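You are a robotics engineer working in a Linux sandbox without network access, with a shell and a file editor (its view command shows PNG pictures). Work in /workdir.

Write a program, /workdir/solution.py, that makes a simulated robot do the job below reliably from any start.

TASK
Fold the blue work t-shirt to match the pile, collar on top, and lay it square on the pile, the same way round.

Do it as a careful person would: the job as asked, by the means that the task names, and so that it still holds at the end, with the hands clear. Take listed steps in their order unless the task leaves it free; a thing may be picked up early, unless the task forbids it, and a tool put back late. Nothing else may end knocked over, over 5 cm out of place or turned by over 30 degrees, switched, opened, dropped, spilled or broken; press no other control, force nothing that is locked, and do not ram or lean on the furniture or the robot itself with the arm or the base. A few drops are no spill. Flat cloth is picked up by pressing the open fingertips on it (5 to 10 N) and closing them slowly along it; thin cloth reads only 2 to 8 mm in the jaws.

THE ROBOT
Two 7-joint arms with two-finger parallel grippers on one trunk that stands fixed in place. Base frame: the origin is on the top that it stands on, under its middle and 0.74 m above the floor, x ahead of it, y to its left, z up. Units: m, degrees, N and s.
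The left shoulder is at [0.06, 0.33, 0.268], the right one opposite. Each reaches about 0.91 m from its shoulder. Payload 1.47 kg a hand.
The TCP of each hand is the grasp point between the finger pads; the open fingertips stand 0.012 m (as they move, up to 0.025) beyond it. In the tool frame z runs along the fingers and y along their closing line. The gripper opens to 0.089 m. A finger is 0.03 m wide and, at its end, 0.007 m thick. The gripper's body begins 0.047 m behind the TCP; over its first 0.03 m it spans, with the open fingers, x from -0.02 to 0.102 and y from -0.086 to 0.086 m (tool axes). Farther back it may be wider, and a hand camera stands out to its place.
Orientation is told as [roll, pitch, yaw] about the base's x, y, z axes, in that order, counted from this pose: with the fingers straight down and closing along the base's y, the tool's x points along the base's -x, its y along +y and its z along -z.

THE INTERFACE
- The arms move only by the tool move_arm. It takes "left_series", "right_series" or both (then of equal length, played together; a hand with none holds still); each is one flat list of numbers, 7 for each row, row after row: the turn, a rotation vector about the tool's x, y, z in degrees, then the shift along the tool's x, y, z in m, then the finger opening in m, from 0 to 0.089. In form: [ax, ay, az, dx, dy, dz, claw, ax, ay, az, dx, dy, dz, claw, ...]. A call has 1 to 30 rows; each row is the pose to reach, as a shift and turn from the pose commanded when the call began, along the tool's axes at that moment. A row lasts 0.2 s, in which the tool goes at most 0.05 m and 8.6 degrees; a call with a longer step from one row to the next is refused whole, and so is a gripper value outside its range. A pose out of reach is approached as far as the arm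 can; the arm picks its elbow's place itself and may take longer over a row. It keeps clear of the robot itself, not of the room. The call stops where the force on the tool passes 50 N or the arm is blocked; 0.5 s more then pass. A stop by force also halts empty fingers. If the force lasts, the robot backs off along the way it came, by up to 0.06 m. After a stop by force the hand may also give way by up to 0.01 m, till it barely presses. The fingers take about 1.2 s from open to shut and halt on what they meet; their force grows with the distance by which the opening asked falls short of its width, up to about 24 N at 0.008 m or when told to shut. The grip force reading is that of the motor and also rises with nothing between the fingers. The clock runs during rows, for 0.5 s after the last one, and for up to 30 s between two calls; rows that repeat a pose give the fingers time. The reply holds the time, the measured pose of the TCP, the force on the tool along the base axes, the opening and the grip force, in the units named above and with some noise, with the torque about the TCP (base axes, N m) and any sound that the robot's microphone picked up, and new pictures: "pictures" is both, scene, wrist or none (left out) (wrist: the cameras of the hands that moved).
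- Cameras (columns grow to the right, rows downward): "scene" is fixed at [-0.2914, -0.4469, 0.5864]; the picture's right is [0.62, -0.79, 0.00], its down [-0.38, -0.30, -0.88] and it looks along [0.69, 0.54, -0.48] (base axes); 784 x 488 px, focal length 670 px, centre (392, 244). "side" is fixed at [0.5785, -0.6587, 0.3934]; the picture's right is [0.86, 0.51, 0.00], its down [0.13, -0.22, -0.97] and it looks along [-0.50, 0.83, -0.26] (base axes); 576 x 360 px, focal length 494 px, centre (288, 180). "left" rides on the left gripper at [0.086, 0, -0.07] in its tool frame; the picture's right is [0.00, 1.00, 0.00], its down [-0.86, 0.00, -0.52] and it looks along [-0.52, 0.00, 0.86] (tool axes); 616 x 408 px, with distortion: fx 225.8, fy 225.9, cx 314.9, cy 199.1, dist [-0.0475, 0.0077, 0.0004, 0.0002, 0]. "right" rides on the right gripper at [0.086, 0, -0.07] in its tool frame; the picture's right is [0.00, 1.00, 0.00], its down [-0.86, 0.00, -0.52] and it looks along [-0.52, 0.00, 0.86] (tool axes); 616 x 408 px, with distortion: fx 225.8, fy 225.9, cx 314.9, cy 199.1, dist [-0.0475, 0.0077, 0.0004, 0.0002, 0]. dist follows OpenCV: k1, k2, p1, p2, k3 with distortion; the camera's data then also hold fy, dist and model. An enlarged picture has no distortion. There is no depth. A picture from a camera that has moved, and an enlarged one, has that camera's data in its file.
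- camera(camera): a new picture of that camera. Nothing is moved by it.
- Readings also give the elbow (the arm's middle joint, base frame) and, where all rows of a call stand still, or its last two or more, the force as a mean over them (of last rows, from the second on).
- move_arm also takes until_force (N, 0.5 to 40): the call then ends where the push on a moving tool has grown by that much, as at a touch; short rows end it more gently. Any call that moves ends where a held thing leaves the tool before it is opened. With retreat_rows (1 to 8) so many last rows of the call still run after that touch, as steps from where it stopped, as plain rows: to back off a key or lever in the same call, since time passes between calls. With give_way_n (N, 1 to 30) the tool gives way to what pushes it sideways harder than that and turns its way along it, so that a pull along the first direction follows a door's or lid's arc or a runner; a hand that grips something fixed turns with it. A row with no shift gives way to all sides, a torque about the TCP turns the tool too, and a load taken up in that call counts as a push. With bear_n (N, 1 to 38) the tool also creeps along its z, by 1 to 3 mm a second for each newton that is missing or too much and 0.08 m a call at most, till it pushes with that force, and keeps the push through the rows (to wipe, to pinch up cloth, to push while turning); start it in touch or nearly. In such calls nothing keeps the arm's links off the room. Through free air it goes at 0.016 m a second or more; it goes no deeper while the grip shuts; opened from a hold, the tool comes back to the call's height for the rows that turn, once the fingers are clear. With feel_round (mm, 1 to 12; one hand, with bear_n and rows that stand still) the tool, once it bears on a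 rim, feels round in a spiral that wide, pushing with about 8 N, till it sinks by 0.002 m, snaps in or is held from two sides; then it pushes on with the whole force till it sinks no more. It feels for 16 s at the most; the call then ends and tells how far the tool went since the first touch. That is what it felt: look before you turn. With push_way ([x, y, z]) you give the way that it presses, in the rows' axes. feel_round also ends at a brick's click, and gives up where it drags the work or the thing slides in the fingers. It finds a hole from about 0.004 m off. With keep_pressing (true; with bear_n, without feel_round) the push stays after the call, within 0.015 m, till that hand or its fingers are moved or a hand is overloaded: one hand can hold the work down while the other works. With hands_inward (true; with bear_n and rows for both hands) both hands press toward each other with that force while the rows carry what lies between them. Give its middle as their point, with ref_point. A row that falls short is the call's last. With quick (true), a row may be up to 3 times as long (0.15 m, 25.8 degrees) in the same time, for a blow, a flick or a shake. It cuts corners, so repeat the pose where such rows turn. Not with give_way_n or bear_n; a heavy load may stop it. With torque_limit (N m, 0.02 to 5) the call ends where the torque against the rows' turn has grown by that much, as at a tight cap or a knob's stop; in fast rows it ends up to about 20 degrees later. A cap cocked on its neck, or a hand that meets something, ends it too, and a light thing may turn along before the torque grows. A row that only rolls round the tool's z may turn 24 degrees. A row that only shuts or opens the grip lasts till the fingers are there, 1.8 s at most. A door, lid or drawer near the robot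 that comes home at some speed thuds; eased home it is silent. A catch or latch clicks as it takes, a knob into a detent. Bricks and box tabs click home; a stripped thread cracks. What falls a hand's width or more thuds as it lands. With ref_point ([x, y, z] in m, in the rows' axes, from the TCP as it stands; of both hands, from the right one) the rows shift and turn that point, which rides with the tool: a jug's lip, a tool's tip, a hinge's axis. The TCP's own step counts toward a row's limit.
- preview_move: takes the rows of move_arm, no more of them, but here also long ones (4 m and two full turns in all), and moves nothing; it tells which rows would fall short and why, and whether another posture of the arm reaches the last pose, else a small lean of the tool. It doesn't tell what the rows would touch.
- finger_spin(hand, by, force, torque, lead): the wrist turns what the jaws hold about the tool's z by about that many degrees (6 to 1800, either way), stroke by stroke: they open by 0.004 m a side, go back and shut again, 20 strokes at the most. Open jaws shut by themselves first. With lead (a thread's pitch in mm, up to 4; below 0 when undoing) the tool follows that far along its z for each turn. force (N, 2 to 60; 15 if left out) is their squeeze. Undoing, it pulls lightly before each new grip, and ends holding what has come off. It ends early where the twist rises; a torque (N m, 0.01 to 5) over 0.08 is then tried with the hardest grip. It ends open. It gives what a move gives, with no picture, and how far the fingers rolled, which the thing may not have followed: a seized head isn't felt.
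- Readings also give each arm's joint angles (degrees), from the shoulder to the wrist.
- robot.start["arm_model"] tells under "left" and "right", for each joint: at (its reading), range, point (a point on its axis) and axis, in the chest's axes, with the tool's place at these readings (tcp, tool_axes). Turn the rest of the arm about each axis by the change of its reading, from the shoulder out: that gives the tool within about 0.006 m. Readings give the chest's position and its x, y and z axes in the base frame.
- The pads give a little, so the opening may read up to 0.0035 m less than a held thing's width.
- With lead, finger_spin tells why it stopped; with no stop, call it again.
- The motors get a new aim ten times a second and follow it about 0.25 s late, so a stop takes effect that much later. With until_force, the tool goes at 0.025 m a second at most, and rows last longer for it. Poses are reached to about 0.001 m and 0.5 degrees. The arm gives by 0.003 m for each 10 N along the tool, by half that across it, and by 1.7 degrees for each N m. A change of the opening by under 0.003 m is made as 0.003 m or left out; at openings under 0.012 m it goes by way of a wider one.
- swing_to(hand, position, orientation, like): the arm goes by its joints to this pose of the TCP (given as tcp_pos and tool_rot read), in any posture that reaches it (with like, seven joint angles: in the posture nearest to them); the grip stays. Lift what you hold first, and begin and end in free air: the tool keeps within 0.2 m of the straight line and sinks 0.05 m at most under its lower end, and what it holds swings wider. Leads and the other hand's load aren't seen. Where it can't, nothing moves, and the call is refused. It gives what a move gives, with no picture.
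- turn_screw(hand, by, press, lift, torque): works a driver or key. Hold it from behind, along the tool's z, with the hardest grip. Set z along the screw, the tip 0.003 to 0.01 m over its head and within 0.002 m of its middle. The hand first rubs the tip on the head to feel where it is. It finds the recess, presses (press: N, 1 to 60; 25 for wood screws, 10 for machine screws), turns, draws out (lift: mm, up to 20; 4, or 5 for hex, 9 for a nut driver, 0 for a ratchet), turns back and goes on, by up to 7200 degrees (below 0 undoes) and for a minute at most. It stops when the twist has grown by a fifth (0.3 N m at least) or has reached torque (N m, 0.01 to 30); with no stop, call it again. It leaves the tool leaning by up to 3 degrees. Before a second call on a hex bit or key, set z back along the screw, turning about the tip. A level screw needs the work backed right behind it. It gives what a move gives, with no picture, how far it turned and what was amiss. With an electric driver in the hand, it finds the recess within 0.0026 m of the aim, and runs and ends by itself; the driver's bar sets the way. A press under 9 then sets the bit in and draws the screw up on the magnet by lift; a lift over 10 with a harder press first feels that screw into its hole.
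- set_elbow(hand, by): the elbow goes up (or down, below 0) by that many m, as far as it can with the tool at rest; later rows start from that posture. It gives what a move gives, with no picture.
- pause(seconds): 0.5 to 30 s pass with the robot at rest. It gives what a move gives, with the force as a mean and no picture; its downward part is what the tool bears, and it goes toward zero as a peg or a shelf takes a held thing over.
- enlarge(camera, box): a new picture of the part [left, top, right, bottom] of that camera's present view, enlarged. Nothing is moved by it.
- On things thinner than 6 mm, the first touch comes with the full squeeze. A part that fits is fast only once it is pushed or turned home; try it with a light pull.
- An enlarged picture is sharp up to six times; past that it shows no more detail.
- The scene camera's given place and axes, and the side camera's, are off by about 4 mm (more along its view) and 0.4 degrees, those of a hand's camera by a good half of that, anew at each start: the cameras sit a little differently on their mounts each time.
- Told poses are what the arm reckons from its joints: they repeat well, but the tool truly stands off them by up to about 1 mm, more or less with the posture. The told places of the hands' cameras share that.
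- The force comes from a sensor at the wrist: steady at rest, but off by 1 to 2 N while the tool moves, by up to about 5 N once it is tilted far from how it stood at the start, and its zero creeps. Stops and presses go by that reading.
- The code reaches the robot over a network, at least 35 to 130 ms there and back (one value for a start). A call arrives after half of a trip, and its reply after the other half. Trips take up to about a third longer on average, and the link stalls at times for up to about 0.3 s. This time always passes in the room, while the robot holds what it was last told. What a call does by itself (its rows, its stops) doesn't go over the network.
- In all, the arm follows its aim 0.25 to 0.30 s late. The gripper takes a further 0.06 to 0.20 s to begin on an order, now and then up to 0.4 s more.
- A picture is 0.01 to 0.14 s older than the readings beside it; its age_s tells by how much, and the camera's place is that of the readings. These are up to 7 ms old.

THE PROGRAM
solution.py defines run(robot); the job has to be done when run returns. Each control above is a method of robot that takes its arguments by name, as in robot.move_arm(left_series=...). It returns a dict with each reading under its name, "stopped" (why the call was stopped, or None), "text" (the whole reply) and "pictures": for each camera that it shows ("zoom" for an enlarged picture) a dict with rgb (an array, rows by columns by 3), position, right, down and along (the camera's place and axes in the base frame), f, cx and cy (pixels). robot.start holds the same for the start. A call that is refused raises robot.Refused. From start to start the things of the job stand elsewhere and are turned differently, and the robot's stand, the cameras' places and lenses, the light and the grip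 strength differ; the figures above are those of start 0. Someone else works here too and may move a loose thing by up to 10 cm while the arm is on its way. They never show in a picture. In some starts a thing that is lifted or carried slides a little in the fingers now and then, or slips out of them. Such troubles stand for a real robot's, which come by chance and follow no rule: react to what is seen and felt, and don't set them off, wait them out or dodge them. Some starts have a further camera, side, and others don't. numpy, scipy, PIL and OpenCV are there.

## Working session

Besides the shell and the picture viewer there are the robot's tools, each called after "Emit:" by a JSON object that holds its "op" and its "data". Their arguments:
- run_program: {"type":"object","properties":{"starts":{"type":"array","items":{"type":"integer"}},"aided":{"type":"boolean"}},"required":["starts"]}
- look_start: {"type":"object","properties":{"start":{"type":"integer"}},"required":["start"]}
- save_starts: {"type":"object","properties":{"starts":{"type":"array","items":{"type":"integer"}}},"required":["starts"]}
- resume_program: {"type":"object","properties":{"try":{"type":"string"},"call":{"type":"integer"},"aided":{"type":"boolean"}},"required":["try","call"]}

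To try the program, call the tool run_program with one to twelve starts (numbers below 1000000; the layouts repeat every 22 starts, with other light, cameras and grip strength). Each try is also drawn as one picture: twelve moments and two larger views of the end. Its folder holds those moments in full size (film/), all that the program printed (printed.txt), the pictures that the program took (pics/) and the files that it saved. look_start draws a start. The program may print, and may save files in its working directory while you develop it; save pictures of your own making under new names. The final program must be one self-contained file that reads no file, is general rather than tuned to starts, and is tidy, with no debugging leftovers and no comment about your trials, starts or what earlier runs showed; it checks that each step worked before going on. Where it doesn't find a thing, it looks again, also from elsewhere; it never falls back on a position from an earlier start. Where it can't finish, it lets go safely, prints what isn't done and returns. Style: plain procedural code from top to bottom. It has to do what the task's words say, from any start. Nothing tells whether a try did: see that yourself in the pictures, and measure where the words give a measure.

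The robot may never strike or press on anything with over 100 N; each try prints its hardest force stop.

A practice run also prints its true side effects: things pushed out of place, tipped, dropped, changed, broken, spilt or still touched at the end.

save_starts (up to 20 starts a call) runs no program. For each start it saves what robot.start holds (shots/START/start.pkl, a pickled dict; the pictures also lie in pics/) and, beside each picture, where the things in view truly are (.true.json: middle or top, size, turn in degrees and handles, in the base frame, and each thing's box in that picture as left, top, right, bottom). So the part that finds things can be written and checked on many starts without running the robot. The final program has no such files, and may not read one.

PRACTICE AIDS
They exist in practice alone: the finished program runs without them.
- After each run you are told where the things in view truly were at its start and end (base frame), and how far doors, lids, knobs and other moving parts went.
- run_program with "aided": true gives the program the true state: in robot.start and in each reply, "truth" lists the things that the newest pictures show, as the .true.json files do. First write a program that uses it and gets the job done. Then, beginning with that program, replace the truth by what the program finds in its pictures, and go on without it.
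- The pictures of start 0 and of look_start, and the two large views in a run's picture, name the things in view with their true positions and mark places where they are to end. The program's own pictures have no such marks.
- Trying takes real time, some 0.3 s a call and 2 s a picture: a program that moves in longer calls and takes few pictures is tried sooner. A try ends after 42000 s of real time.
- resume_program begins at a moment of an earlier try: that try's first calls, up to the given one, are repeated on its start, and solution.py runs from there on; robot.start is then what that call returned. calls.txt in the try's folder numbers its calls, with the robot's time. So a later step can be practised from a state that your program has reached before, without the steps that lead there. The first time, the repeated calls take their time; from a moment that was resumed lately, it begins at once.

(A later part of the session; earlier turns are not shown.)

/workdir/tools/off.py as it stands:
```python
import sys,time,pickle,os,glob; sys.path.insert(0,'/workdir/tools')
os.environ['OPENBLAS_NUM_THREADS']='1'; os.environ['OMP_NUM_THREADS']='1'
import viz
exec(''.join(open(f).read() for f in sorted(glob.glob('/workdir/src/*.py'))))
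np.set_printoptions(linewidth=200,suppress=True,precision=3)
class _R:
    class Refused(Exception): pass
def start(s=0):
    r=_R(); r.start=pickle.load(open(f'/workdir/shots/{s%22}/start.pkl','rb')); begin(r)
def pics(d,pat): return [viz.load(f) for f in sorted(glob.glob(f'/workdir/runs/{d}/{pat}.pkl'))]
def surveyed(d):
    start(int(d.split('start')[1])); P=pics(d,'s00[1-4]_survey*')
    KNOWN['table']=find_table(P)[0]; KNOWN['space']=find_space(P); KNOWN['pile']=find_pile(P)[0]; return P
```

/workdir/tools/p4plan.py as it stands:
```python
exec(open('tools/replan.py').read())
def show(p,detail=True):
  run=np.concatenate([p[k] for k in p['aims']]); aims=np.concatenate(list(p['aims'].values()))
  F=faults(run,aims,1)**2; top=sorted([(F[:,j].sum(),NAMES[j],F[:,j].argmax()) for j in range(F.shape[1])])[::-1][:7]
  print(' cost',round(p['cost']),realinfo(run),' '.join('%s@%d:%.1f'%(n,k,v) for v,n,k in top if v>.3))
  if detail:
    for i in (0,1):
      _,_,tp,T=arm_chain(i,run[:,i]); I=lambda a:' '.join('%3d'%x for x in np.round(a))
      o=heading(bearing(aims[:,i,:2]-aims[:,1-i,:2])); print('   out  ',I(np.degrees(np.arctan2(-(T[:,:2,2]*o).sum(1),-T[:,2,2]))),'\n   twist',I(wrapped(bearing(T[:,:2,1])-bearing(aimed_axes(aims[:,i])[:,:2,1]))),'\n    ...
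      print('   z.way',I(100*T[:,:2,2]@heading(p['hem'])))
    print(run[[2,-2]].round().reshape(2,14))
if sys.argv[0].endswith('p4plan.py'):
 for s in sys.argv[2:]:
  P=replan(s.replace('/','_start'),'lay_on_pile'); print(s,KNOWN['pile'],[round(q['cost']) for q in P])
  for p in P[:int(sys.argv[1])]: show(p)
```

```bash
cd /workdir && ls; ls runs | tail -20; ls runs/036*; ls tools dev
```

```text
dev
pics
runs
shots
solution.py
src
start0
tools
view
031_start74
031_start76
032_start115
032_start134
032_start62
032_start89
032_start91
032_start94
036_start110
036_start111
036_start113
036_start116
036_start117
036_start118
036_start120
036_start122
036_start125
036_start127
036_start128
036_start129
runs/036_start110:
calls.txt
film
film.png
known_0.pk
known_109.pk
known_12.pk
known_34.pk
known_56.pk
known_80.pk
log.txt
pics
printed.txt
s001_survey_leftT.pkl
s002_survey_rightT.pkl
s003_survey_leftT.pkl
s004_survey_rightT.pkl
s005_survey_rightT.pkl
s006_open_hem_leftT.pkl
s007_open_hem_rightT.pkl
s008_open_hem_left.pkl
s009_open_hem_right.pkl
s010_open_hem_z55_scene.pkl
s011_open_hem_z55_side.pkl
s012_lay_flat_leftT.pkl
s013_lay_flat_rightT.pkl
s014_lay_flat_left.pkl
s015_lay_flat_right.pkl
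s016_lay_flat_z69_scene.pkl
s017_lay_flat_z69_side.pkl
s018_fold_sides_leftT.pkl
s019_fold_sides_rightT.pkl
s020_fold_sides_left.pkl
s021_fold_sides_right.pkl
s022_fold_sides_z50_scene.pkl
s023_fold_sides_z50_side.pkl
s024_fold_sides_z25_scene.pkl
s025_fold_sides_z25_side.pkl
s026_lay_on_pile_rightT.pkl
s027_lay_on_pile_leftT.pkl
s028_lay_on_pile_rightT.pkl
s029_lay_on_pile_left.pkl
s030_lay_on_pile_right.pkl
s031_lay_on_pile_z41_scene.pkl
s032_lay_on_pile_z41_side.pkl
s033_lay_on_pile_z27_scene.pkl
s034_lay_on_pile_z27_side.pkl
s035_check_pile_rightT.pkl
s036_check_pile_packleft_zoom.pkl
s037_check_pile_packright_zoom.pkl
s038_check_pile_packscene_zoom.pkl
s039_check_pile_packside_zoom.pkl
solution.py

runs/036_start111:
calls.txt
film
film.png
known_0.pk
known_111.pk
known_12.pk
known_36.pk
known_58.pk
known_82.pk
log.txt
pics
printed.txt
s001_survey_leftT.pkl
s002_survey_rightT.pkl
s003_survey_leftT.pkl
s004_survey_rightT.pkl
s005_survey_rightT.pkl
s006_open_hem_leftT.pkl
s007_open_hem_rightT.pkl
s008_open_hem_left.pkl
s009_open_hem_right.pkl
s010_open_hem_z55_scene.pkl
s011_open_hem_z55_side.pkl
s012_open_hem_z21_scene.pkl
s013_open_hem_z21_side.pkl
s014_lay_flat_leftT.pkl
s015_lay_flat_rightT.pkl
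s016_lay_flat_left.pkl
s017_lay_flat_right.pkl
s018_lay_flat_z69_scene.pkl
s019_lay_flat_z69_side.pkl
s020_fold_sides_leftT.pkl
s021_fold_sides_rightT.pkl
s022_fold_sides_left.pkl
s023_fold_sides_right.pkl
s024_fold_sides_z50_scene.pkl
s025_fold_sides_z50_side.pkl
s026_fold_sides_z25_scene.pkl
s027_fold_sides_z25_side.pkl
s028_lay_on_pile_rightT.pkl
s029_lay_on_pile_leftT.pkl
s030_lay_on_pile_rightT.pkl
s031_lay_on_pile_left.pkl
s032_lay_on_pile_right.pkl
s033_lay_on_pile_z41_scene.pkl
s034_lay_on_pile_z41_side.pkl
s035_lay_on_pile_z28_scene.pkl
s036_lay_on_pile_z28_side.pkl
s037_check_pile_rightT.pkl
s038_check_pile_packleft_zoom.pkl
s039_check_pile_packright_zoom.pkl
s040_check_pile_packscene_zoom.pkl
s041_check_pile_packside_zoom.pkl
solution.py

runs/036_start113:
calls.txt
film
film.png
known_0.pk
known_107.pk
known_12.pk
known_34.pk
known_56.pk
known_80.pk
log.txt
pics
printed.txt
s001_survey_leftT.pkl
s002_survey_rightT.pkl
s003_survey_leftT.pkl
s004_survey_rightT.pkl
s005_survey_rightT.pkl
s006_open_hem_leftT.pkl
s007_open_hem_rightT.pkl
s008_open_hem_left.pkl
s009_open_hem_right.pkl
s010_open_hem_z55_scene.pkl
s011_open_hem_z55_side.pkl
s012_open_hem_z21_scene.pkl
s013_open_hem_z21_side.pkl
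s014_lay_flat_leftT.pkl
s015_lay_flat_rightT.pkl
s016_lay_flat_left.pkl
s017_lay_flat_right.pkl
s018_lay_flat_z69_scene.pkl
s019_lay_flat_z69_side.pkl
s020_fold_sides_leftT.pkl
s021_fold_sides_rightT.pkl
s022_fold_sides_left.pkl
s023_fold_sides_right.pkl
s024_fold_sides_z50_scene.pkl
s025_fold_sides_z50_side.pkl
s026_fold_sides_z25_scene.pkl
s027_fold_sides_z25_side.pkl
s028_lay_on_pile_rightT.pkl
s029_lay_on_pile_leftT.pkl
s030_lay_on_pile_rightT.pkl
s031_lay_on_pile_left.pkl
s032_lay_on_pile_right.pkl
s033_lay_on_pile_z42_scene.pkl
s034_lay_on_pile_z42_side.pkl
s035_lay_on_pile_z27_scene.pkl
s036_lay_on_pile_z27_side.pkl
s037_check_pile_rightT.pkl
s038_check_pile_packleft_zoom.pkl
s039_check_pile_packright_zoom.pkl
s040_check_pile_packscene_zoom.pkl
s041_check_pile_packside_zoom.pkl
solution.py

runs/036_start116:
calls.txt
film
film.png
known_0.pk
known_109.pk
known_12.pk
known_34.pk
known_56.pk
known_80.pk
log.txt
pics
printed.txt
s001_survey_leftT.pkl
s002_survey_rightT.pkl
s003_survey_leftT.pkl
s004_survey_rightT.pkl
s005_survey_rightT.pkl
s006_open_hem_leftT.pkl
s007_open_hem_rightT.pkl
s008_open_hem_left.pkl
s009_open_hem_right.pkl
s010_open_hem_z55_scene.pkl
s011_open_hem_z55_side.pkl
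s012_lay_flat_leftT.pkl
s013_lay_flat_rightT.pkl
s014_lay_flat_left.pkl
s015_lay_flat_right.pkl
s016_lay_flat_z69_scene.pkl
s017_lay_flat_z69_side.pkl
s018_fold_sides_leftT.pkl
s019_fold_sides_rightT.pkl
s020_fold_sides_left.pkl
s021_fold_sides_right.pkl
s022_fold_sides_z50_scene.pkl
s023_fold_sides_z50_side.pkl
s024_fold_sides_z25_scene.pkl
s025_fold_sides_z25_side.pkl
s026_lay_on_pile_rightT.pkl
s027_lay_on_pile_leftT.pkl
s028_lay_on_pile_rightT.pkl
s029_lay_on_pile_left.pkl
s030_lay_on_pile_right.pkl
s031_lay_on_pile_z42_scene.pkl
s032_lay_on_pile_z42_side.pkl
s033_lay_on_pile_z27_scene.pkl
s034_lay_on_pile_z27_side.pkl
s035_check_pile_rightT.pkl
s036_check_pile_packleft_zoom.pkl
s037_check_pile_packright_zoom.pkl
s038_check_pile_packside_zoom.pkl
solution.py

runs/036_start117:
calls.txt
film
film.png
known_0.pk
known_111.pk
known_12.pk
known_36.pk
known_58.pk
known_82.pk
log.txt
pics
printed.txt
s001_survey_leftT.pkl
s002_survey_rightT.pkl
s003_survey_leftT.pkl
s004_survey_rightT.pkl
s005_survey_leftT.pkl
s006_open_hem_leftT.pkl
s007_open_hem_rightT.pkl
s008_open_hem_left.pkl
s009_open_hem_right.pkl
s010_open_hem_z55_scene.pkl
s011_open_hem_z55_side.pkl
s012_open_hem_z21_scene.pkl
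s013_open_hem_z21_side.pkl
s014_lay_flat_leftT.pkl
s015_lay_flat_rightT.pkl
s016_lay_flat_left.pkl
s017_lay_flat_right.pkl
s018_lay_flat_z69_scene.pkl
s019_lay_flat_z69_side.pkl
s020_fold_sides_leftT.pkl
s021_fold_sides_rightT.pkl
s022_fold_sides_left.pkl
s023_fold_sides_right.pkl
s024_fold_sides_z50_scene.pkl
s025_fold_sides_z50_side.pkl
s026_fold_sides_z25_scene.pkl
s027_fold_sides_z25_side.pkl
s028_lay_on_pile_leftT.pkl
s029_lay_on_pile_leftT.pkl
s030_lay_on_pile_rightT.pkl
s031_lay_on_pile_left.pkl
s032_lay_on_pile_right.pkl
s033_lay_on_pile_z42_scene.pkl
s034_lay_on_pile_z42_side.pkl
s035_lay_on_pile_z27_scene.pkl
s036_lay_on_pile_z27_side.pkl
s037_check_pile_leftT.pkl
s038_check_pile_packleft_zoom.pkl
s039_check_pile_packright_zoom.pkl
s040_check_pile_packscene_zoom.pkl
s041_check_pile_packside_zoom.pkl
solution.py

runs/036_start118:
calls.txt
film
film.png
known_0.pk
known_107.pk
known_12.pk
known_34.pk
known_56.pk
known_80.pk
log.txt
pics
printed.txt
s001_survey_leftT.pkl
s002_survey_rightT.pkl
s003_survey_leftT.pkl
s004_survey_rightT.pkl
s005_survey_rightT.pkl
s006_open_hem_leftT.pkl
s007_open_hem_rightT.pkl
s008_open_hem_left.pkl
s009_open_hem_right.pkl
s010_open_hem_z55_scene.pkl
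s011_open_hem_z55_side.pkl
s012_open_hem_z21_scene.pkl
s013_open_hem_z21_side.pkl
s014_lay_flat_leftT.pkl
s015_lay_flat_rightT.pkl
s016_lay_flat_left.pkl
s017_lay_flat_right.pkl
s018_lay_flat_z69_scene.pkl
s019_lay_flat_z69_side.pkl
s020_fold_sides_leftT.pkl
s021_fold_sides_rightT.pkl
s022_fold_sides_left.pkl
s023_fold_sides_right.pkl
s024_fold_sides_z50_scene.pkl
s025_fold_sides_z50_side.pkl
s026_fold_sides_z25_scene.pkl
s027_fold_sides_z25_side.pkl
s028_lay_on_pile_rightT.pkl
s029_lay_on_pile_leftT.pkl
s030_lay_on_pile_rightT.pkl
s031_lay_on_pile_left.pkl
s032_lay_on_pile_right.pkl
s033_lay_on_pile_z42_scene.pkl
s034_lay_on_pile_z42_side.pkl
s035_lay_on_pile_z27_scene.pkl
s036_lay_on_pile_z27_side.pkl
s037_check_pile_rightT.pkl
s038_check_pile_packleft_zoom.pkl
s039_check_pile_packright_zoom.pkl
s040_check_pile_packside_zoom.pkl
solution.py

runs/036_start120:
calls.txt
film
film.png
known_0.pk
known_110.pk
known_12.pk
known_34.pk
known_56.pk
known_80.pk
log.txt
pics
printed.txt
s001_survey_leftT.pkl
s002_survey_rightT.pkl
s003_survey_leftT.pkl
s004_survey_rightT.pkl
s005_survey_rightT.pkl
s006_open_hem_leftT.pkl
s007_open_hem_rightT.pkl
s008_open_hem_left.pkl
s009_open_hem_right.pkl
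s010_open_hem_z55_scene.pkl
s011_open_hem_z55_side.pkl
s012_lay_flat_leftT.pkl
s013_lay_flat_rightT.pkl
s014_lay_flat_left.pkl
s015_lay_flat_right.pkl
s016_lay_flat_z69_scene.pkl
s017_lay_flat_z69_side.pkl
s018_fold_sides_leftT.pkl
s019_fold_sides_rightT.pkl
s020_fold_sides_left.pkl
s021_fold_sides_right.pkl
s022_fold_sides_z50_scene.pkl
s023_fold_sides_z50_side.pkl
s024_fold_sides_z25_scene.pkl
s025_fold_sides_z25_side.pkl
s026_lay_on_pile_rightT.pkl
s027_lay_on_pile_leftT.pkl
s028_lay_on_pile_rightT.pkl
s029_lay_on_pile_left.pkl
s030_lay_on_pile_right.pkl
s031_lay_on_pile_z42_scene.pkl
s032_lay_on_pile_z42_side.pkl
s033_lay_on_pile_z28_scene.pkl
s034_lay_on_pile_z28_side.pkl
s035_check_pile_rightT.pkl
s036_check_pile_packleft_zoom.pkl
s037_check_pile_packright_zoom.pkl
s038_check_pile_packscene_zoom.pkl
s039_check_pile_packside_zoom.pkl
solution.py

runs/036_start122:
calls.txt
film
film.png
known_0.pk
known_109.pk
known_12.pk
known_34.pk
known_56.pk
known_80.pk
log.txt
pics
printed.txt
s001_survey_leftT.pkl
s002_survey_rightT.pkl
s003_survey_leftT.pkl
s004_survey_rightT.pkl
s005_survey_rightT.pkl
s006_open_hem_leftT.pkl
s007_open_hem_rightT.pkl
s008_open_hem_left.pkl
s009_open_hem_right.pkl
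s010_open_hem_z55_scene.pkl
s011_open_hem_z55_side.pkl
s012_lay_flat_leftT.pkl
s013_lay_flat_rightT.pkl
s014_lay_flat_left.pkl
s015_lay_flat_right.pkl
s016_lay_flat_z69_scene.pkl
s017_lay_flat_z69_side.pkl
s018_fold_sides_leftT.pkl
s019_fold_sides_rightT.pkl
s020_fold_sides_left.pkl
s021_fold_sides_right.pkl
s022_fold_sides_z50_scene.pkl
s023_fold_sides_z50_side.pkl
s024_fold_sides_z25_scene.pkl
s025_fold_sides_z25_side.pkl
s026_lay_on_pile_rightT.pkl
s027_lay_on_pile_leftT.pkl
s028_lay_on_pile_rightT.pkl
s029_lay_on_pile_left.pkl
s030_lay_on_pile_right.pkl
s031_lay_on_pile_z42_scene.pkl
s032_lay_on_pile_z42_side.pkl
s033_lay_on_pile_z27_scene.pkl
s034_lay_on_pile_z27_side.pkl
s035_check_pile_rightT.pkl
s036_check_pile_packleft_zoom.pkl
s037_check_pile_packright_zoom.pkl
s038_check_pile_packscene_zoom.pkl
s039_check_pile_packside_zoom.pkl
solution.py

runs/036_start125:
calls.txt
film
film.png
known_0.pk
known_111.pk
known_116.pk
known_12.pk
known_128.pk
known_152.pk
known_176.pk
known_201.pk
known_36.pk
known_58.pk
known_82.pk
known_92.pk
log.txt
pics
printed.txt
s001_survey_leftT.pkl
s002_survey_rightT.pkl
s003_survey_leftT.pkl
s004_survey_rightT.pkl
s005_survey_rightT.pkl
s006_open_hem_leftT.pkl
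s007_open_hem_rightT.pkl
s008_open_hem_left.pkl
s009_open_hem_right.pkl
s010_open_hem_z55_scene.pkl
s011_open_hem_z55_side.pkl
s012_open_hem_z21_scene.pkl
s013_open_hem_z21_side.pkl
s014_lay_flat_leftT.pkl
s015_lay_flat_rightT.pkl
s016_lay_flat_left.pkl
s017_lay_flat_right.pkl
s018_lay_flat_z69_scene.pkl
s019_lay_flat_z69_side.pkl
s020_fold_sides_leftT.pkl
s021_fold_sides_rightT.pkl
s022_fold_sides_left.pkl
s023_fold_sides_right.pkl
s024_fold_sides_z50_scene.pkl
s025_fold_sides_z50_side.pkl
s026_fold_sides_z25_scene.pkl
s027_fold_sides_z25_side.pkl
s028_lay_on_pile_rightT.pkl
s029_lay_on_pile_leftT.pkl
s030_lay_on_pile_rightT.pkl
s031_lay_flat_leftT.pkl
s032_lay_flat_rightT.pkl
s033_lay_flat_left.pkl
s034_lay_flat_right.pkl
s035_lay_flat_z69_scene.pkl
s036_lay_flat_z69_side.pkl
s037_fold_sides_leftT.pkl
s038_fold_sides_rightT.pkl
s039_open_hem_leftT.pkl
s040_open_hem_rightT.pkl
s041_open_hem_left.pkl
s042_open_hem_right.pkl
s043_open_hem_leftT.pkl
s044_open_hem_rightT.pkl
s045_open_hem_leftT.pkl
s046_open_hem_rightT.pkl
s047_open_hem_leftT.pkl
s048_open_hem_rightT.pkl
s049_open_hem_left.pkl
s050_open_hem_right.pkl
s051_open_hem_leftT.pkl
s052_open_hem_rightT.pkl
s053_open_hem_left.pkl
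s054_open_hem_right.pkl
solution.py

runs/036_start127:
calls.txt
film
film.png
known_0.pk
known_111.pk
known_12.pk
known_36.pk
known_58.pk
known_82.pk
log.txt
pics
printed.txt
s001_survey_leftT.pkl
s002_survey_rightT.pkl
s003_survey_leftT.pkl
s004_survey_rightT.pkl
s005_survey_leftT.pkl
s006_open_hem_leftT.pkl
s007_open_hem_rightT.pkl
s008_open_hem_left.pkl
s009_open_hem_right.pkl
s010_open_hem_z55_scene.pkl
s011_open_hem_z55_side.pkl
s012_open_hem_z21_scene.pkl
s013_open_hem_z21_side.pkl
s014_lay_flat_leftT.pkl
s015_lay_flat_rightT.pkl
s016_lay_flat_left.pkl
s017_lay_flat_right.pkl
s018_lay_flat_z69_scene.pkl
s019_lay_flat_z69_side.pkl
s020_fold_sides_leftT.pkl
s021_fold_sides_rightT.pkl
s022_fold_sides_left.pkl
s023_fold_sides_right.pkl
s024_fold_sides_z50_scene.pkl
s025_fold_sides_z50_side.pkl
s026_fold_sides_z25_scene.pkl
s027_fold_sides_z25_side.pkl
s028_lay_on_pile_leftT.pkl
s029_lay_on_pile_leftT.pkl
s030_lay_on_pile_rightT.pkl
s031_lay_on_pile_left.pkl
s032_lay_on_pile_right.pkl
s033_lay_on_pile_z42_scene.pkl
s034_lay_on_pile_z42_side.pkl
s035_lay_on_pile_z27_scene.pkl
s036_lay_on_pile_z27_side.pkl
s037_check_pile_leftT.pkl
s038_check_pile_packleft_zoom.pkl
s039_check_pile_packright_zoom.pkl
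s040_check_pile_packscene_zoom.pkl
s041_check_pile_packside_zoom.pkl
solution.py

runs/036_start128:
calls.txt
film
film.png
known_0.pk
known_109.pk
known_12.pk
known_34.pk
known_56.pk
known_80.pk
log.txt
pics
printed.txt
s001_survey_leftT.pkl
s002_survey_rightT.pkl
s003_survey_leftT.pkl
s004_survey_rightT.pkl
s005_survey_rightT.pkl
s006_open_hem_leftT.pkl
s007_open_hem_rightT.pkl
s008_open_hem_left.pkl
s009_open_hem_right.pkl
s010_open_hem_z56_scene.pkl
s011_open_hem_z56_side.pkl
s012_lay_flat_leftT.pkl
s013_lay_flat_rightT.pkl
s014_lay_flat_left.pkl
s015_lay_flat_right.pkl
s016_lay_flat_z69_scene.pkl
s017_lay_flat_z69_side.pkl
s018_fold_sides_leftT.pkl
s019_fold_sides_rightT.pkl
s020_fold_sides_left.pkl
s021_fold_sides_right.pkl
s022_fold_sides_z50_scene.pkl
s023_fold_sides_z50_side.pkl
s024_fold_sides_z25_scene.pkl
s025_fold_sides_z25_side.pkl
s026_lay_on_pile_rightT.pkl
s027_lay_on_pile_leftT.pkl
s028_lay_on_pile_rightT.pkl
s029_lay_on_pile_left.pkl
s030_lay_on_pile_right.pkl
s031_lay_on_pile_z42_scene.pkl
s032_lay_on_pile_z42_side.pkl
s033_lay_on_pile_z27_scene.pkl
s034_lay_on_pile_z27_side.pkl
s035_check_pile_rightT.pkl
s036_check_pile_packleft_zoom.pkl
s037_check_pile_packright_zoom.pkl
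s038_check_pile_packscene_zoom.pkl
s039_check_pile_packside_zoom.pkl
solution.py

runs/036_start129:
calls.txt
film
film.png
known_0.pk
known_109.pk
known_12.pk
known_34.pk
known_56.pk
known_80.pk
log.txt
pics
printed.txt
s001_survey_leftT.pkl
s002_survey_rightT.pkl
s003_survey_leftT.pkl
s004_survey_rightT.pkl
s005_survey_rightT.pkl
s006_open_hem_leftT.pkl
s007_open_hem_rightT.pkl
s008_open_hem_left.pkl
s009_open_hem_right.pkl
s010_open_hem_z55_scene.pkl
s011_open_hem_z55_side.pkl
s012_lay_flat_leftT.pkl
s013_lay_flat_rightT.pkl
s014_lay_flat_left.pkl
s015_lay_flat_right.pkl
s016_lay_flat_z69_scene.pkl
s017_lay_flat_z69_side.pkl
s018_fold_sides_leftT.pkl
s019_fold_sides_rightT.pkl
s020_fold_sides_left.pkl
s021_fold_sides_right.pkl
s022_fold_sides_z50_scene.pkl
s023_fold_sides_z50_side.pkl
s024_fold_sides_z24_scene.pkl
s025_fold_sides_z24_side.pkl
s026_lay_on_pile_rightT.pkl
s027_lay_on_pile_leftT.pkl
s028_lay_on_pile_rightT.pkl
s029_lay_on_pile_left.pkl
s030_lay_on_pile_right.pkl
s031_lay_on_pile_z42_scene.pkl
s032_lay_on_pile_z42_side.pkl
s033_lay_on_pile_z27_scene.pkl
s034_lay_on_pile_z27_side.pkl
s035_check_pile_rightT.pkl
s036_check_pile_packleft_zoom.pkl
s037_check_pile_packright_zoom.pkl
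s038_check_pile_packscene_zoom.pkl
s039_check_pile_packside_zoom.pkl
solution.py
dev:
base.py
e1.py
e2.py
e3.py
e3_sfold.py
e4.py
e5.py
find_space.py
flats.pk
log.py
truth.pkl
x_cal.py
x_cup.py
x_dry.py
x_p4.py
x_redo.py
x_resume.py

tools:
build.sh
cache.py
cal.py
cal2.py
cuffs.py
cupn.py
cups.py
draw.py
fake.py
fake4.py
firsts.py
flare.py
flats.py
hangs.py
lands.py
last.sh
lat.py
leans.py
logs.sh
mids.py
necks.py
off.py
orth.py
ov.py
p1.py
p2dir.py
p3from1.py
p4.py
p4each.py
p4plan.py
packs.py
plantest.py
replan.py
resume.py
sheet.py
strips.py
sub.py
t1.py
t2.py
t3.py
t4.py
t5.py
tints.py
tops.py
trace.py
viz.py
```

View /workdir/view/a.jpg

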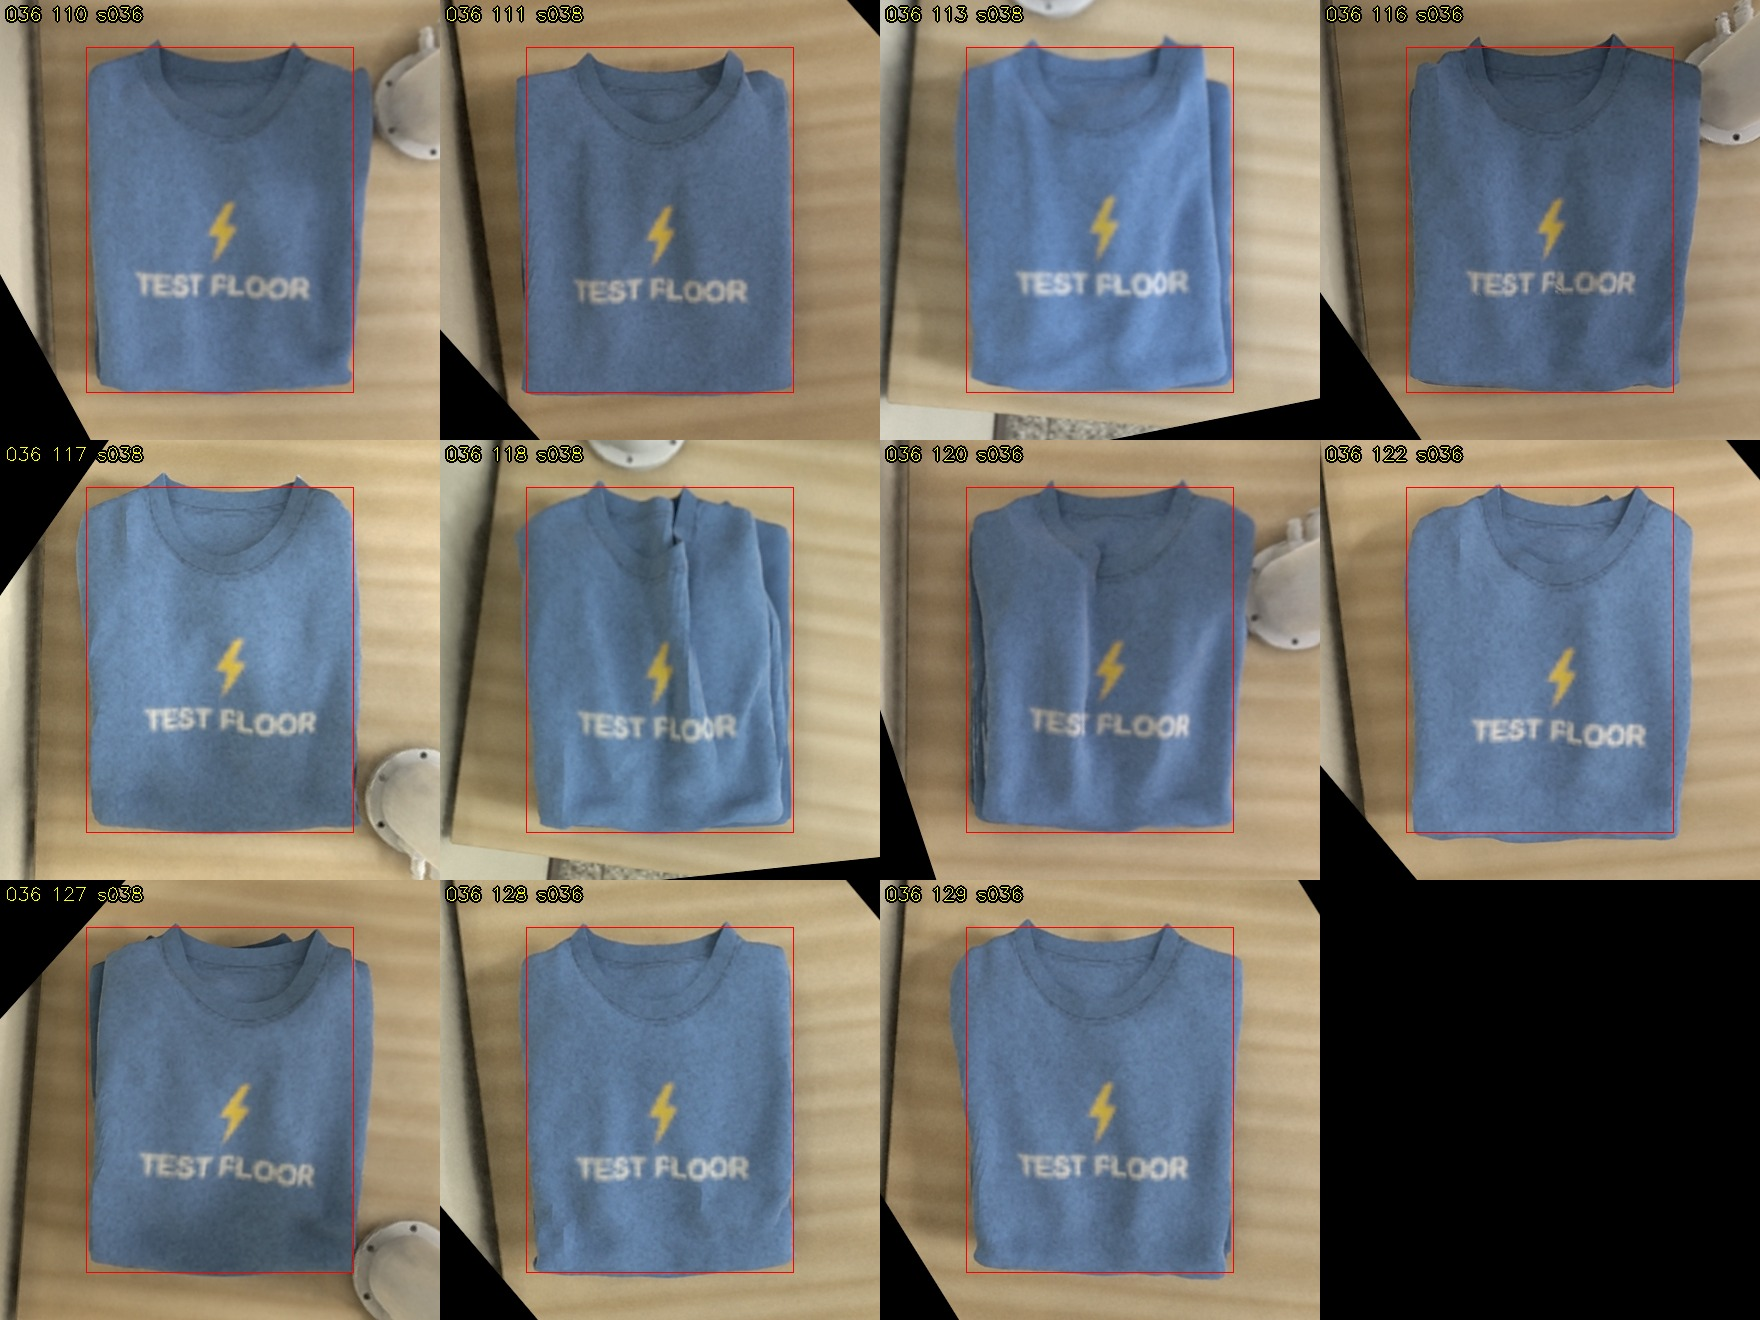

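```bash
cd /workdir && cat runs/036_start116/printed.txt; cat tools/packs.py tools/p4each.py tools/replan.py tools/sub.py tools/logs.sh; grep -A40 '== lay_on_pile' runs/036_start116/log.txt | cut -c1-220
```

```text
# per run: pile before / pack after in the pile's frame, then oblique zooms
exec(open('/workdir/tools/off.py').read())
ims=[]; S=int(sys.argv[2]) if len(sys.argv)>2 else 380; N=int(sys.argv[3]) if len(sys.argv)>3 else 4
def raw(p,U,h):
    r=np.concatenate([U,np.full(U.shape[:-1]+(1,),h)],-1)-p['position']; d=r@p['along']
    return cv2.remap(p['rgb'],np.float32(p['cx']+p['f']*(r@p['right'])/d-.5),np.float32(p['cy']+p.get('fy',p['f'])*(r@p['down'])/d-.5),cv2.INTER_AREA)
for d in sorted(sum([glob.glob('runs/'+p) for p in sys.argv[1].split(',')],[])):
    fs=sorted(glob.glob(d+'/s*pack*zoom.pkl')); groups=[]
    for f in fs:
        n=int(os.path.basename(f)[1:4])
        if not groups or n>last+1: groups.append([])
        groups[-1].append(f); last=n
    if len(sys.argv)>4: groups=groups[-int(sys.argv[4]):]
    for g in groups:
        P=[viz.load(f) for f in g]; pile=P[0]['known']['pile']; P.sort(key=lambda p:np.linalg.norm(p['position'][:2]-pile[:2]))
        res=.46/S; L=np.stack(np.meshgrid(*[np.arange(S)*-res+.23]*2,indexing='ij'),-1)
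        im=np.uint8(255*(raw(P[0],from_frame(pile,L),.072)/255)**.75).copy(); px=lambda q:np.int32((.23-np.array(q))/res)[::-1]
        cv2.rectangle(im,px((.18,.14)),px((-.18,-.14)),(255,0,0),1)
        for t in P[0]['truth'] or []:
            if t['name'].startswith('blue'):
                for k,Q in enumerate(t['own_corners']+[t['neck']]): q=px(to_frame(pile,Q)); cv2.circle(im,q,2,(255,0,0),-1); cv2.putText(im,'0123N'[k],q+[3,0],0,.4,(255,0,0),1)
        row=[viz.label(im,d.split('/')[1].replace('_start',' ')+' '+os.path.basename(g[0])[:4])]
        for p in P[1:N]: s=S/max(p['rgb'].shape[:2]); row.append(np.uint8(255*(cv2.resize(p['rgb'],None,fx=s,fy=s,interpolation=cv2.INTER_AREA)/255)**.75))
        ims+=row+[np.zeros((1,1,3),np.uint8)]*(N-len(row))
viz.tile(ims,N*(1800//S//N),'view/a.jpg')
exec(open('tools/p4plan.py').read())
_pr=pile_routes
for s in sys.argv[2:]:
  for k in map(int,sys.argv[1]):
    pile_routes=lambda c:[_pr(c)[k]]
    P=replan(s.replace('/','_start'),'lay_on_pile'); print(s,k,end=''); show(P[0])
# redo the planning of one step offline from a run's pictures: replan(run, step) -> plans
__name__='x'
exec(open('/workdir/tools/plantest.py').read())
class Got(Exception): pass
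def restore(d,step):
    start(int(d.split('start')[1])); n=re.search(r'\[(\d+) \d+\] == '+step,open(f'runs/{d}/log.txt').read()).group(1)
    k,sp,_=pickle.load(open(f'runs/{d}/known_{n}.pk','rb')); KNOWN.update(k,space=np.float64(sp))
def replan(d,step):
    global overview,approach,measure_pile
    restore(d,step); fs=sorted(glob.glob(f'runs/{d}/s*_{step}_*T.pkl')); f,g=[(f,g) for f,g in zip(fs,fs[1:]) if 'leftT' in f and 'rightT' in g][0]
    overview=lambda look:[viz.load(f),viz.load(g)]; measure_pile=lambda:0
    def approach(plans,cloth): raise Got(plans)
    try: globals()[step]()
    except Got as e: return e.args[0]
def nearest(q):
    for i in (0,1):
        b=balls_of(i,q[None,i])[0]; D=np.linalg.norm(b[4:,None]-STAND_BALLS[:,:3],axis=-1)-RADII[4:,None]-STAND_BALLS[:,3]; a,c=np.unravel_index(D.argmin(),D.shape)
        E=np.linalg.norm(b[11:,None]-b[:5],axis=-1)-RADII[11:,None]-RADII[:5]; e,f=np.unravel_index(E.argmin(),E.shape)
        print('   ',HANDS[i],q[i].round(),'ball',a+4,b[a+4],'stand',STAND_BALLS[c],'%.3f'%D.min(),'self',e+11,f,'%.3f'%E.min())
def sub(f,*pairs):
    f=f if '/' in f else 'src/'+f
    s=open(f).read()
    for a,b in zip(pairs[::2],pairs[1::2]):
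        if isinstance(a,tuple): i=s.index(a[0]); j=s.index(a[1],i) if a[1] else len(s); s=s[:i]+b+s[j:]
        else:
            assert a in s,(f,a); s=s.replace(a,b)
    open(f,'w').write(s)
for d in /workdir/runs/$1; do echo "=== $(basename $d)"; grep -v "^ \|^$\|every row is\|shortfall 0.0$\|Traceback\|find_table\|find_pile\|-> .* None" $d/log.txt | sed 's/np.float64//g; s/np.int64//g; s/array//g; s/  */ /g; s/\b0\././g' | grep -Ev "${2:-NOTHING}" | cut -c1-230; done
[80 221] == lay_on_pile () wall 2212
[81 226]  at [0.38  0.239 0.527] [ 0.38  -0.24   0.525] err [0.001 0.   ] dq [2. 1.] w [88.7 88.7] F [0. 0.]
[84 235]  at [0.381 0.24  0.525] [ 0.21  -0.608  0.489] err [0.    0.002] dq [1. 1.] w [88.7 88.7] F [1. 0.]
[85 235]   find_print [  0.264  -0.582 174.006]
[85 235]   find_print [  0.264  -0.582 174.006]
[85 235]   find_print [  0.264  -0.582 174.006]
[86 240]  at [0.38  0.24  0.525] [ 0.38  -0.24   0.524] err [0.001 0.001] dq [0. 2.] w [88.7 88.7] F [1. 0.]
[90 243]   find_print [ 0.359 -0.024 89.599]
[90 243]  plans 2 41.4s [26, 33, 33, 108] price 0 -5.993784727651473 [ 0.351 -0.502  0.335 -0.657]
[93 284]  at [ 0.43  -0.133  0.141] [ 0.296 -0.13   0.13 ] err [0.001 0.002] dq [1. 1.] w [88.7 88.7] F [2. 0.]
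[94 284]   !! preview_move every row is in reach 
[94 284]   shortfall 0.0
[97 286]  at [ 0.429 -0.134  0.018] [ 0.292 -0.13   0.011] err [0.001 0.   ] dq [1. 2.] w [69.7 70. ] F [2. 0.]
[98 292]  pinched [ 0.421 -0.136  0.013] [ 0.295 -0.128  0.006] [6.8 6.8]
[99 294]  at [ 0.429 -0.132  0.207] [ 0.288 -0.132  0.195] err [0.006 0.005] dq [3. 2.] w [6.5 6.8] F [0. 1.]
[100 300]  at [-0.011 -0.485  0.42 ] [-0.021 -0.609  0.422] err [0.002 0.002] dq [2. 1.] w [6.1 6.5] F [1. 1.]
[101 304]  taut 0.136 -> 0.156 lean [51.  5.] w [6.1 6.5] dF [1.3 1.4]
[104 308]  at [ 0.111 -0.486  0.277] [ 0.097 -0.628  0.273] err [0.001 0.001] dq [1. 9.] w [5.4 6.5] F [1. 1.]
[107 313]  at [ 0.347 -0.514  0.093] [ 0.333 -0.657  0.086] err [0.001 0.001] dq [ 0. 11.] w [5.4 6.5] F [1. 1.]
[109 316]  at [ 0.351 -0.516  0.193] [ 0.336 -0.657  0.187] err [0.    0.001] dq [ 0. 10.] w [34.3 35.4] F [1. 0.]
[109 316]    -> lay_on_pile None
[109 316] == check_pile () wall 3190
[110 323]  at [0.381 0.239 0.523] [ 0.381 -0.238  0.522] err [0.003 0.003] dq [2. 1.] w [88.4 88.7] F [1. 0.]
[113 337]  at [0.381 0.24  0.525] [ 0.209 -0.608  0.492] err [0.    0.002] dq [3. 0.] w [88.4 88.7] F [1. 0.]
[122 342]  at [0.38  0.24  0.525] [ 0.38  -0.24   0.525] err [0. 0.] dq [0. 1.] w [88.4 88.7] F [1. 0.]
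[122 342]   find_print [  0.258  -0.573 174.046]
[122 342]    -> check_pile None
[122 342] END wall 3215
```

```bash
cd /workdir && for s in 113 118 120 110; do echo == $s; grep -A40 '== lay_on_pile' runs/036_start$s/log.txt | grep -E 'plans|pinched|taut| at ' | tail -9 | cut -c1-200; done; cat tools/hangs.py
```

```text
== 113
[96 296]  pinched [0.302 0.299 0.005] [0.416 0.263 0.008] [7.3 7.9]
[97 298]  at [0.312 0.298 0.202] [0.426 0.259 0.192] err [0.004 0.008] dq [2. 4.] w [7.3 7.7] F [1. 1.]
[98 303]  at [ 0.175 -0.202  0.424] [ 0.18 -0.31  0.41] err [0.001 0.003] dq [11.  2.] w [6.8 7.7] F [1. 1.]
[99 307]  taut 0.116 -> 0.136 lean [28.  7.] w [6.8 7.7] dF [1.7 2.1]
[102 311]  at [ 0.283 -0.186  0.279] [ 0.293 -0.312  0.268] err [0.001 0.   ] dq [0. 1.] w [6.8 7.3] F [1. 1.]
[105 315]  at [ 0.506 -0.172  0.091] [ 0.516 -0.3    0.086] err [0.001 0.001] dq [2. 1.] w [6.8 7.7] F [0. 2.]
[107 318]  at [ 0.508 -0.173  0.19 ] [ 0.519 -0.3    0.184] err [0.    0.001] dq [1. 1.] w [34.8 34.3] F [1. 0.]
[108 322]  at [0.381 0.242 0.522] [ 0.38  -0.238  0.524] err [0.004 0.002] dq [2. 0.] w [88.4 88.4] F [1. 0.]
[111 332]  at [0.381 0.24  0.525] [ 0.365 -0.244  0.489] err [0.001 0.002] dq [4. 0.] w [88.4 88.4] F [0. 0.]
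== 118
[96 281]  pinched [0.302 0.284 0.005] [0.415 0.247 0.008] [7.2 6.4]
[97 283]  at [0.313 0.283 0.203] [0.425 0.242 0.191] err [0.003 0.008] dq [2. 3.] w [6.8 6. ] F [2. 1.]
[98 288]  at [ 0.175 -0.225  0.425] [ 0.186 -0.332  0.411] err [0.003 0.   ] dq [20.  2.] w [6.4 6. ] F [2. 1.]
[99 292]  taut 0.116 -> 0.135 lean [30.  7.] w [6. 6.] dF [1.3 1.2]
[102 296]  at [ 0.275 -0.206  0.279] [ 0.291 -0.33   0.268] err [0.001 0.001] dq [1. 1.] w [6. 6.] F [2. 0.]
[105 300]  at [ 0.495 -0.182  0.092] [ 0.51  -0.307  0.085] err [0.001 0.001] dq [1. 0.] w [6. 6.] F [2. 1.]
[107 303]  at [ 0.497 -0.183  0.19 ] [ 0.512 -0.307  0.184] err [0.001 0.   ] dq [1. 0.] w [35.2 34.8] F [1. 0.]
[108 308]  at [0.378 0.239 0.526] [ 0.379 -0.239  0.526] err [0.002 0.001] dq [0. 0.] w [88.4 88.8] F [1. 0.]
[111 318]  at [0.381 0.24  0.524] [ 0.368 -0.258  0.49 ] err [0.001 0.001] dq [1. 0.] w [88.4 88.8] F [1. 0.]
== 120
[99 301]  at [ 0.409 -0.118  0.207] [ 0.294 -0.122  0.195] err [0.007 0.005] dq [7. 1.] w [6.1 6.8] F [1. 1.]
[101 309]  at [-0.074 -0.524  0.422] [-0.065 -0.626  0.416] err [0.001 0.001] dq [ 5. 12.] w [6.1 6.5] F [1. 1.]
[102 313]  taut 0.117 -> 0.135 lean [77. 15.] w [6.1 6.5] dF [1.2 1.9]
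[105 317]  at [ 0.05  -0.511  0.282] [ 0.054 -0.632  0.27 ] err [0.001 0.   ] dq [2. 9.] w [6.1 6.5] F [1. 1.]
[108 322]  at [ 0.292 -0.51   0.095] [ 0.289 -0.633  0.085] err [0.002 0.001] dq [ 0. 11.] w [6.1 6.5] F [1. 1.]
[110 325]  at [ 0.291 -0.512  0.192] [ 0.293 -0.632  0.186] err [0.002 0.001] dq [ 1. 10.] w [35.4 34.3] F [0. 0.]
[111 332]  at [0.382 0.239 0.529] [ 0.379 -0.241  0.526] err [0.001 0.001] dq [2. 1.] w [88.7 88.7] F [0. 0.]
[114 345]  at [0.381 0.24  0.525] [ 0.161 -0.63   0.491] err [0.    0.001] dq [1. 5.] w [88.7 88.7] F [0. 1.]
[124 351]  at [0.381 0.24  0.526] [ 0.38  -0.24   0.524] err [0.001 0.001] dq [0. 2.] w [88.7 88.7] F [1. 1.]
== 110
[99 305]  at [ 0.431 -0.147  0.203] [ 0.295 -0.148  0.197] err [0.008 0.004] dq [3. 0.] w [6.4 6.9] F [1. 1.]
[100 312]  at [-0.023 -0.512  0.419] [-0.026 -0.636  0.42 ] err [0.003 0.   ] dq [3. 3.] w [6.  6.4] F [1. 1.]
[101 316]  taut 0.138 -> 0.158 lean [65. 11.] w [6.  6.4] dF [0.8 0.9]
[104 321]  at [ 0.099 -0.507  0.276] [ 0.094 -0.651  0.274] err [0.001 0.001] dq [ 2. 10.] w [6.  6.4] F [1. 1.]
[107 325]  at [ 0.339 -0.519  0.094] [ 0.332 -0.663  0.086] err [0.001 0.001] dq [ 0. 12.] w [6.  6.4] F [1. 1.]
[109 328]  at [ 0.34  -0.521  0.193] [ 0.334 -0.663  0.187] err [0.001 0.   ] dq [ 1. 10.] w [35.2 34.5] F [1. 0.]
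[110 336]  at [0.379 0.24  0.525] [ 0.379 -0.24   0.525] err [0.001 0.001] dq [1. 2.] w [88.8 88.8] F [1. 1.]
[113 348]  at [0.381 0.24  0.525] [ 0.198 -0.615  0.489] err [0.001 0.001] dq [1. 0.] w [88.8 88.8] F [1. 0.]
[123 354]  at [0.381 0.24  0.525] [ 0.38  -0.24   0.524] err [0.001 0.001] dq [0. 0.] w [88.8 88.8] F [1. 1.]
# crops of the fixed cameras' snaps over the pile: hangs.py RUNS PATTERN [size] [cols] [radius]
exec(open('/workdir/tools/off.py').read())
ims=[]; S=int(sys.argv[3]) if len(sys.argv)>3 else 300; R=float(sys.argv[5]) if len(sys.argv)>5 else .27
for d in sorted(sum([glob.glob('runs/'+p) for p in sys.argv[1].split(',')],[])):
    for f in sorted(glob.glob(d+'/s*.pkl')):
        if not re.search(sys.argv[2],f): continue
        p=viz.load(f); t=[t for t in p['truth'] or [] if t['name'].startswith('blue')]
        c=np.array(t[0]['centre']) if t else np.array([*from_frame(p['known']['pile'],(.1,0)),.2])
        u,v=viz.project(p,c); h=p['f']*R/((c-p['position'])@p['along']); H,W=p['rgb'].shape[:2]
        if not(-h/2<u<W+h/2 and 0<v<H): continue
        M=np.array([[S/2/h,0,S/2-u*S/2/h],[0,S/2/h,S/2-v*S/2/h]]); im=np.uint8(255*(cv2.warpAffine(p['rgb'],M,(S,S),flags=cv2.INTER_CUBIC)/255)**.7).copy()
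        for k,Q in enumerate(t[0]['own_corners']+[t[0]['neck']] if t else []):
            q=np.int32(M@[*viz.project(p,np.array(Q)),1]); cv2.circle(im,q,2,(255,0,0),-1); cv2.putText(im,'0123N'[k],q+[3,0],0,.4,(255,0,0),1)
        ims.append(viz.label(im,d[5:].replace('_start',' ')+' '+' '.join(f[:-4].split('_')[-2:])))
viz.tile(ims,int(sys.argv[4]) if len(sys.argv)>4 else 6,'view/c.jpg')
```

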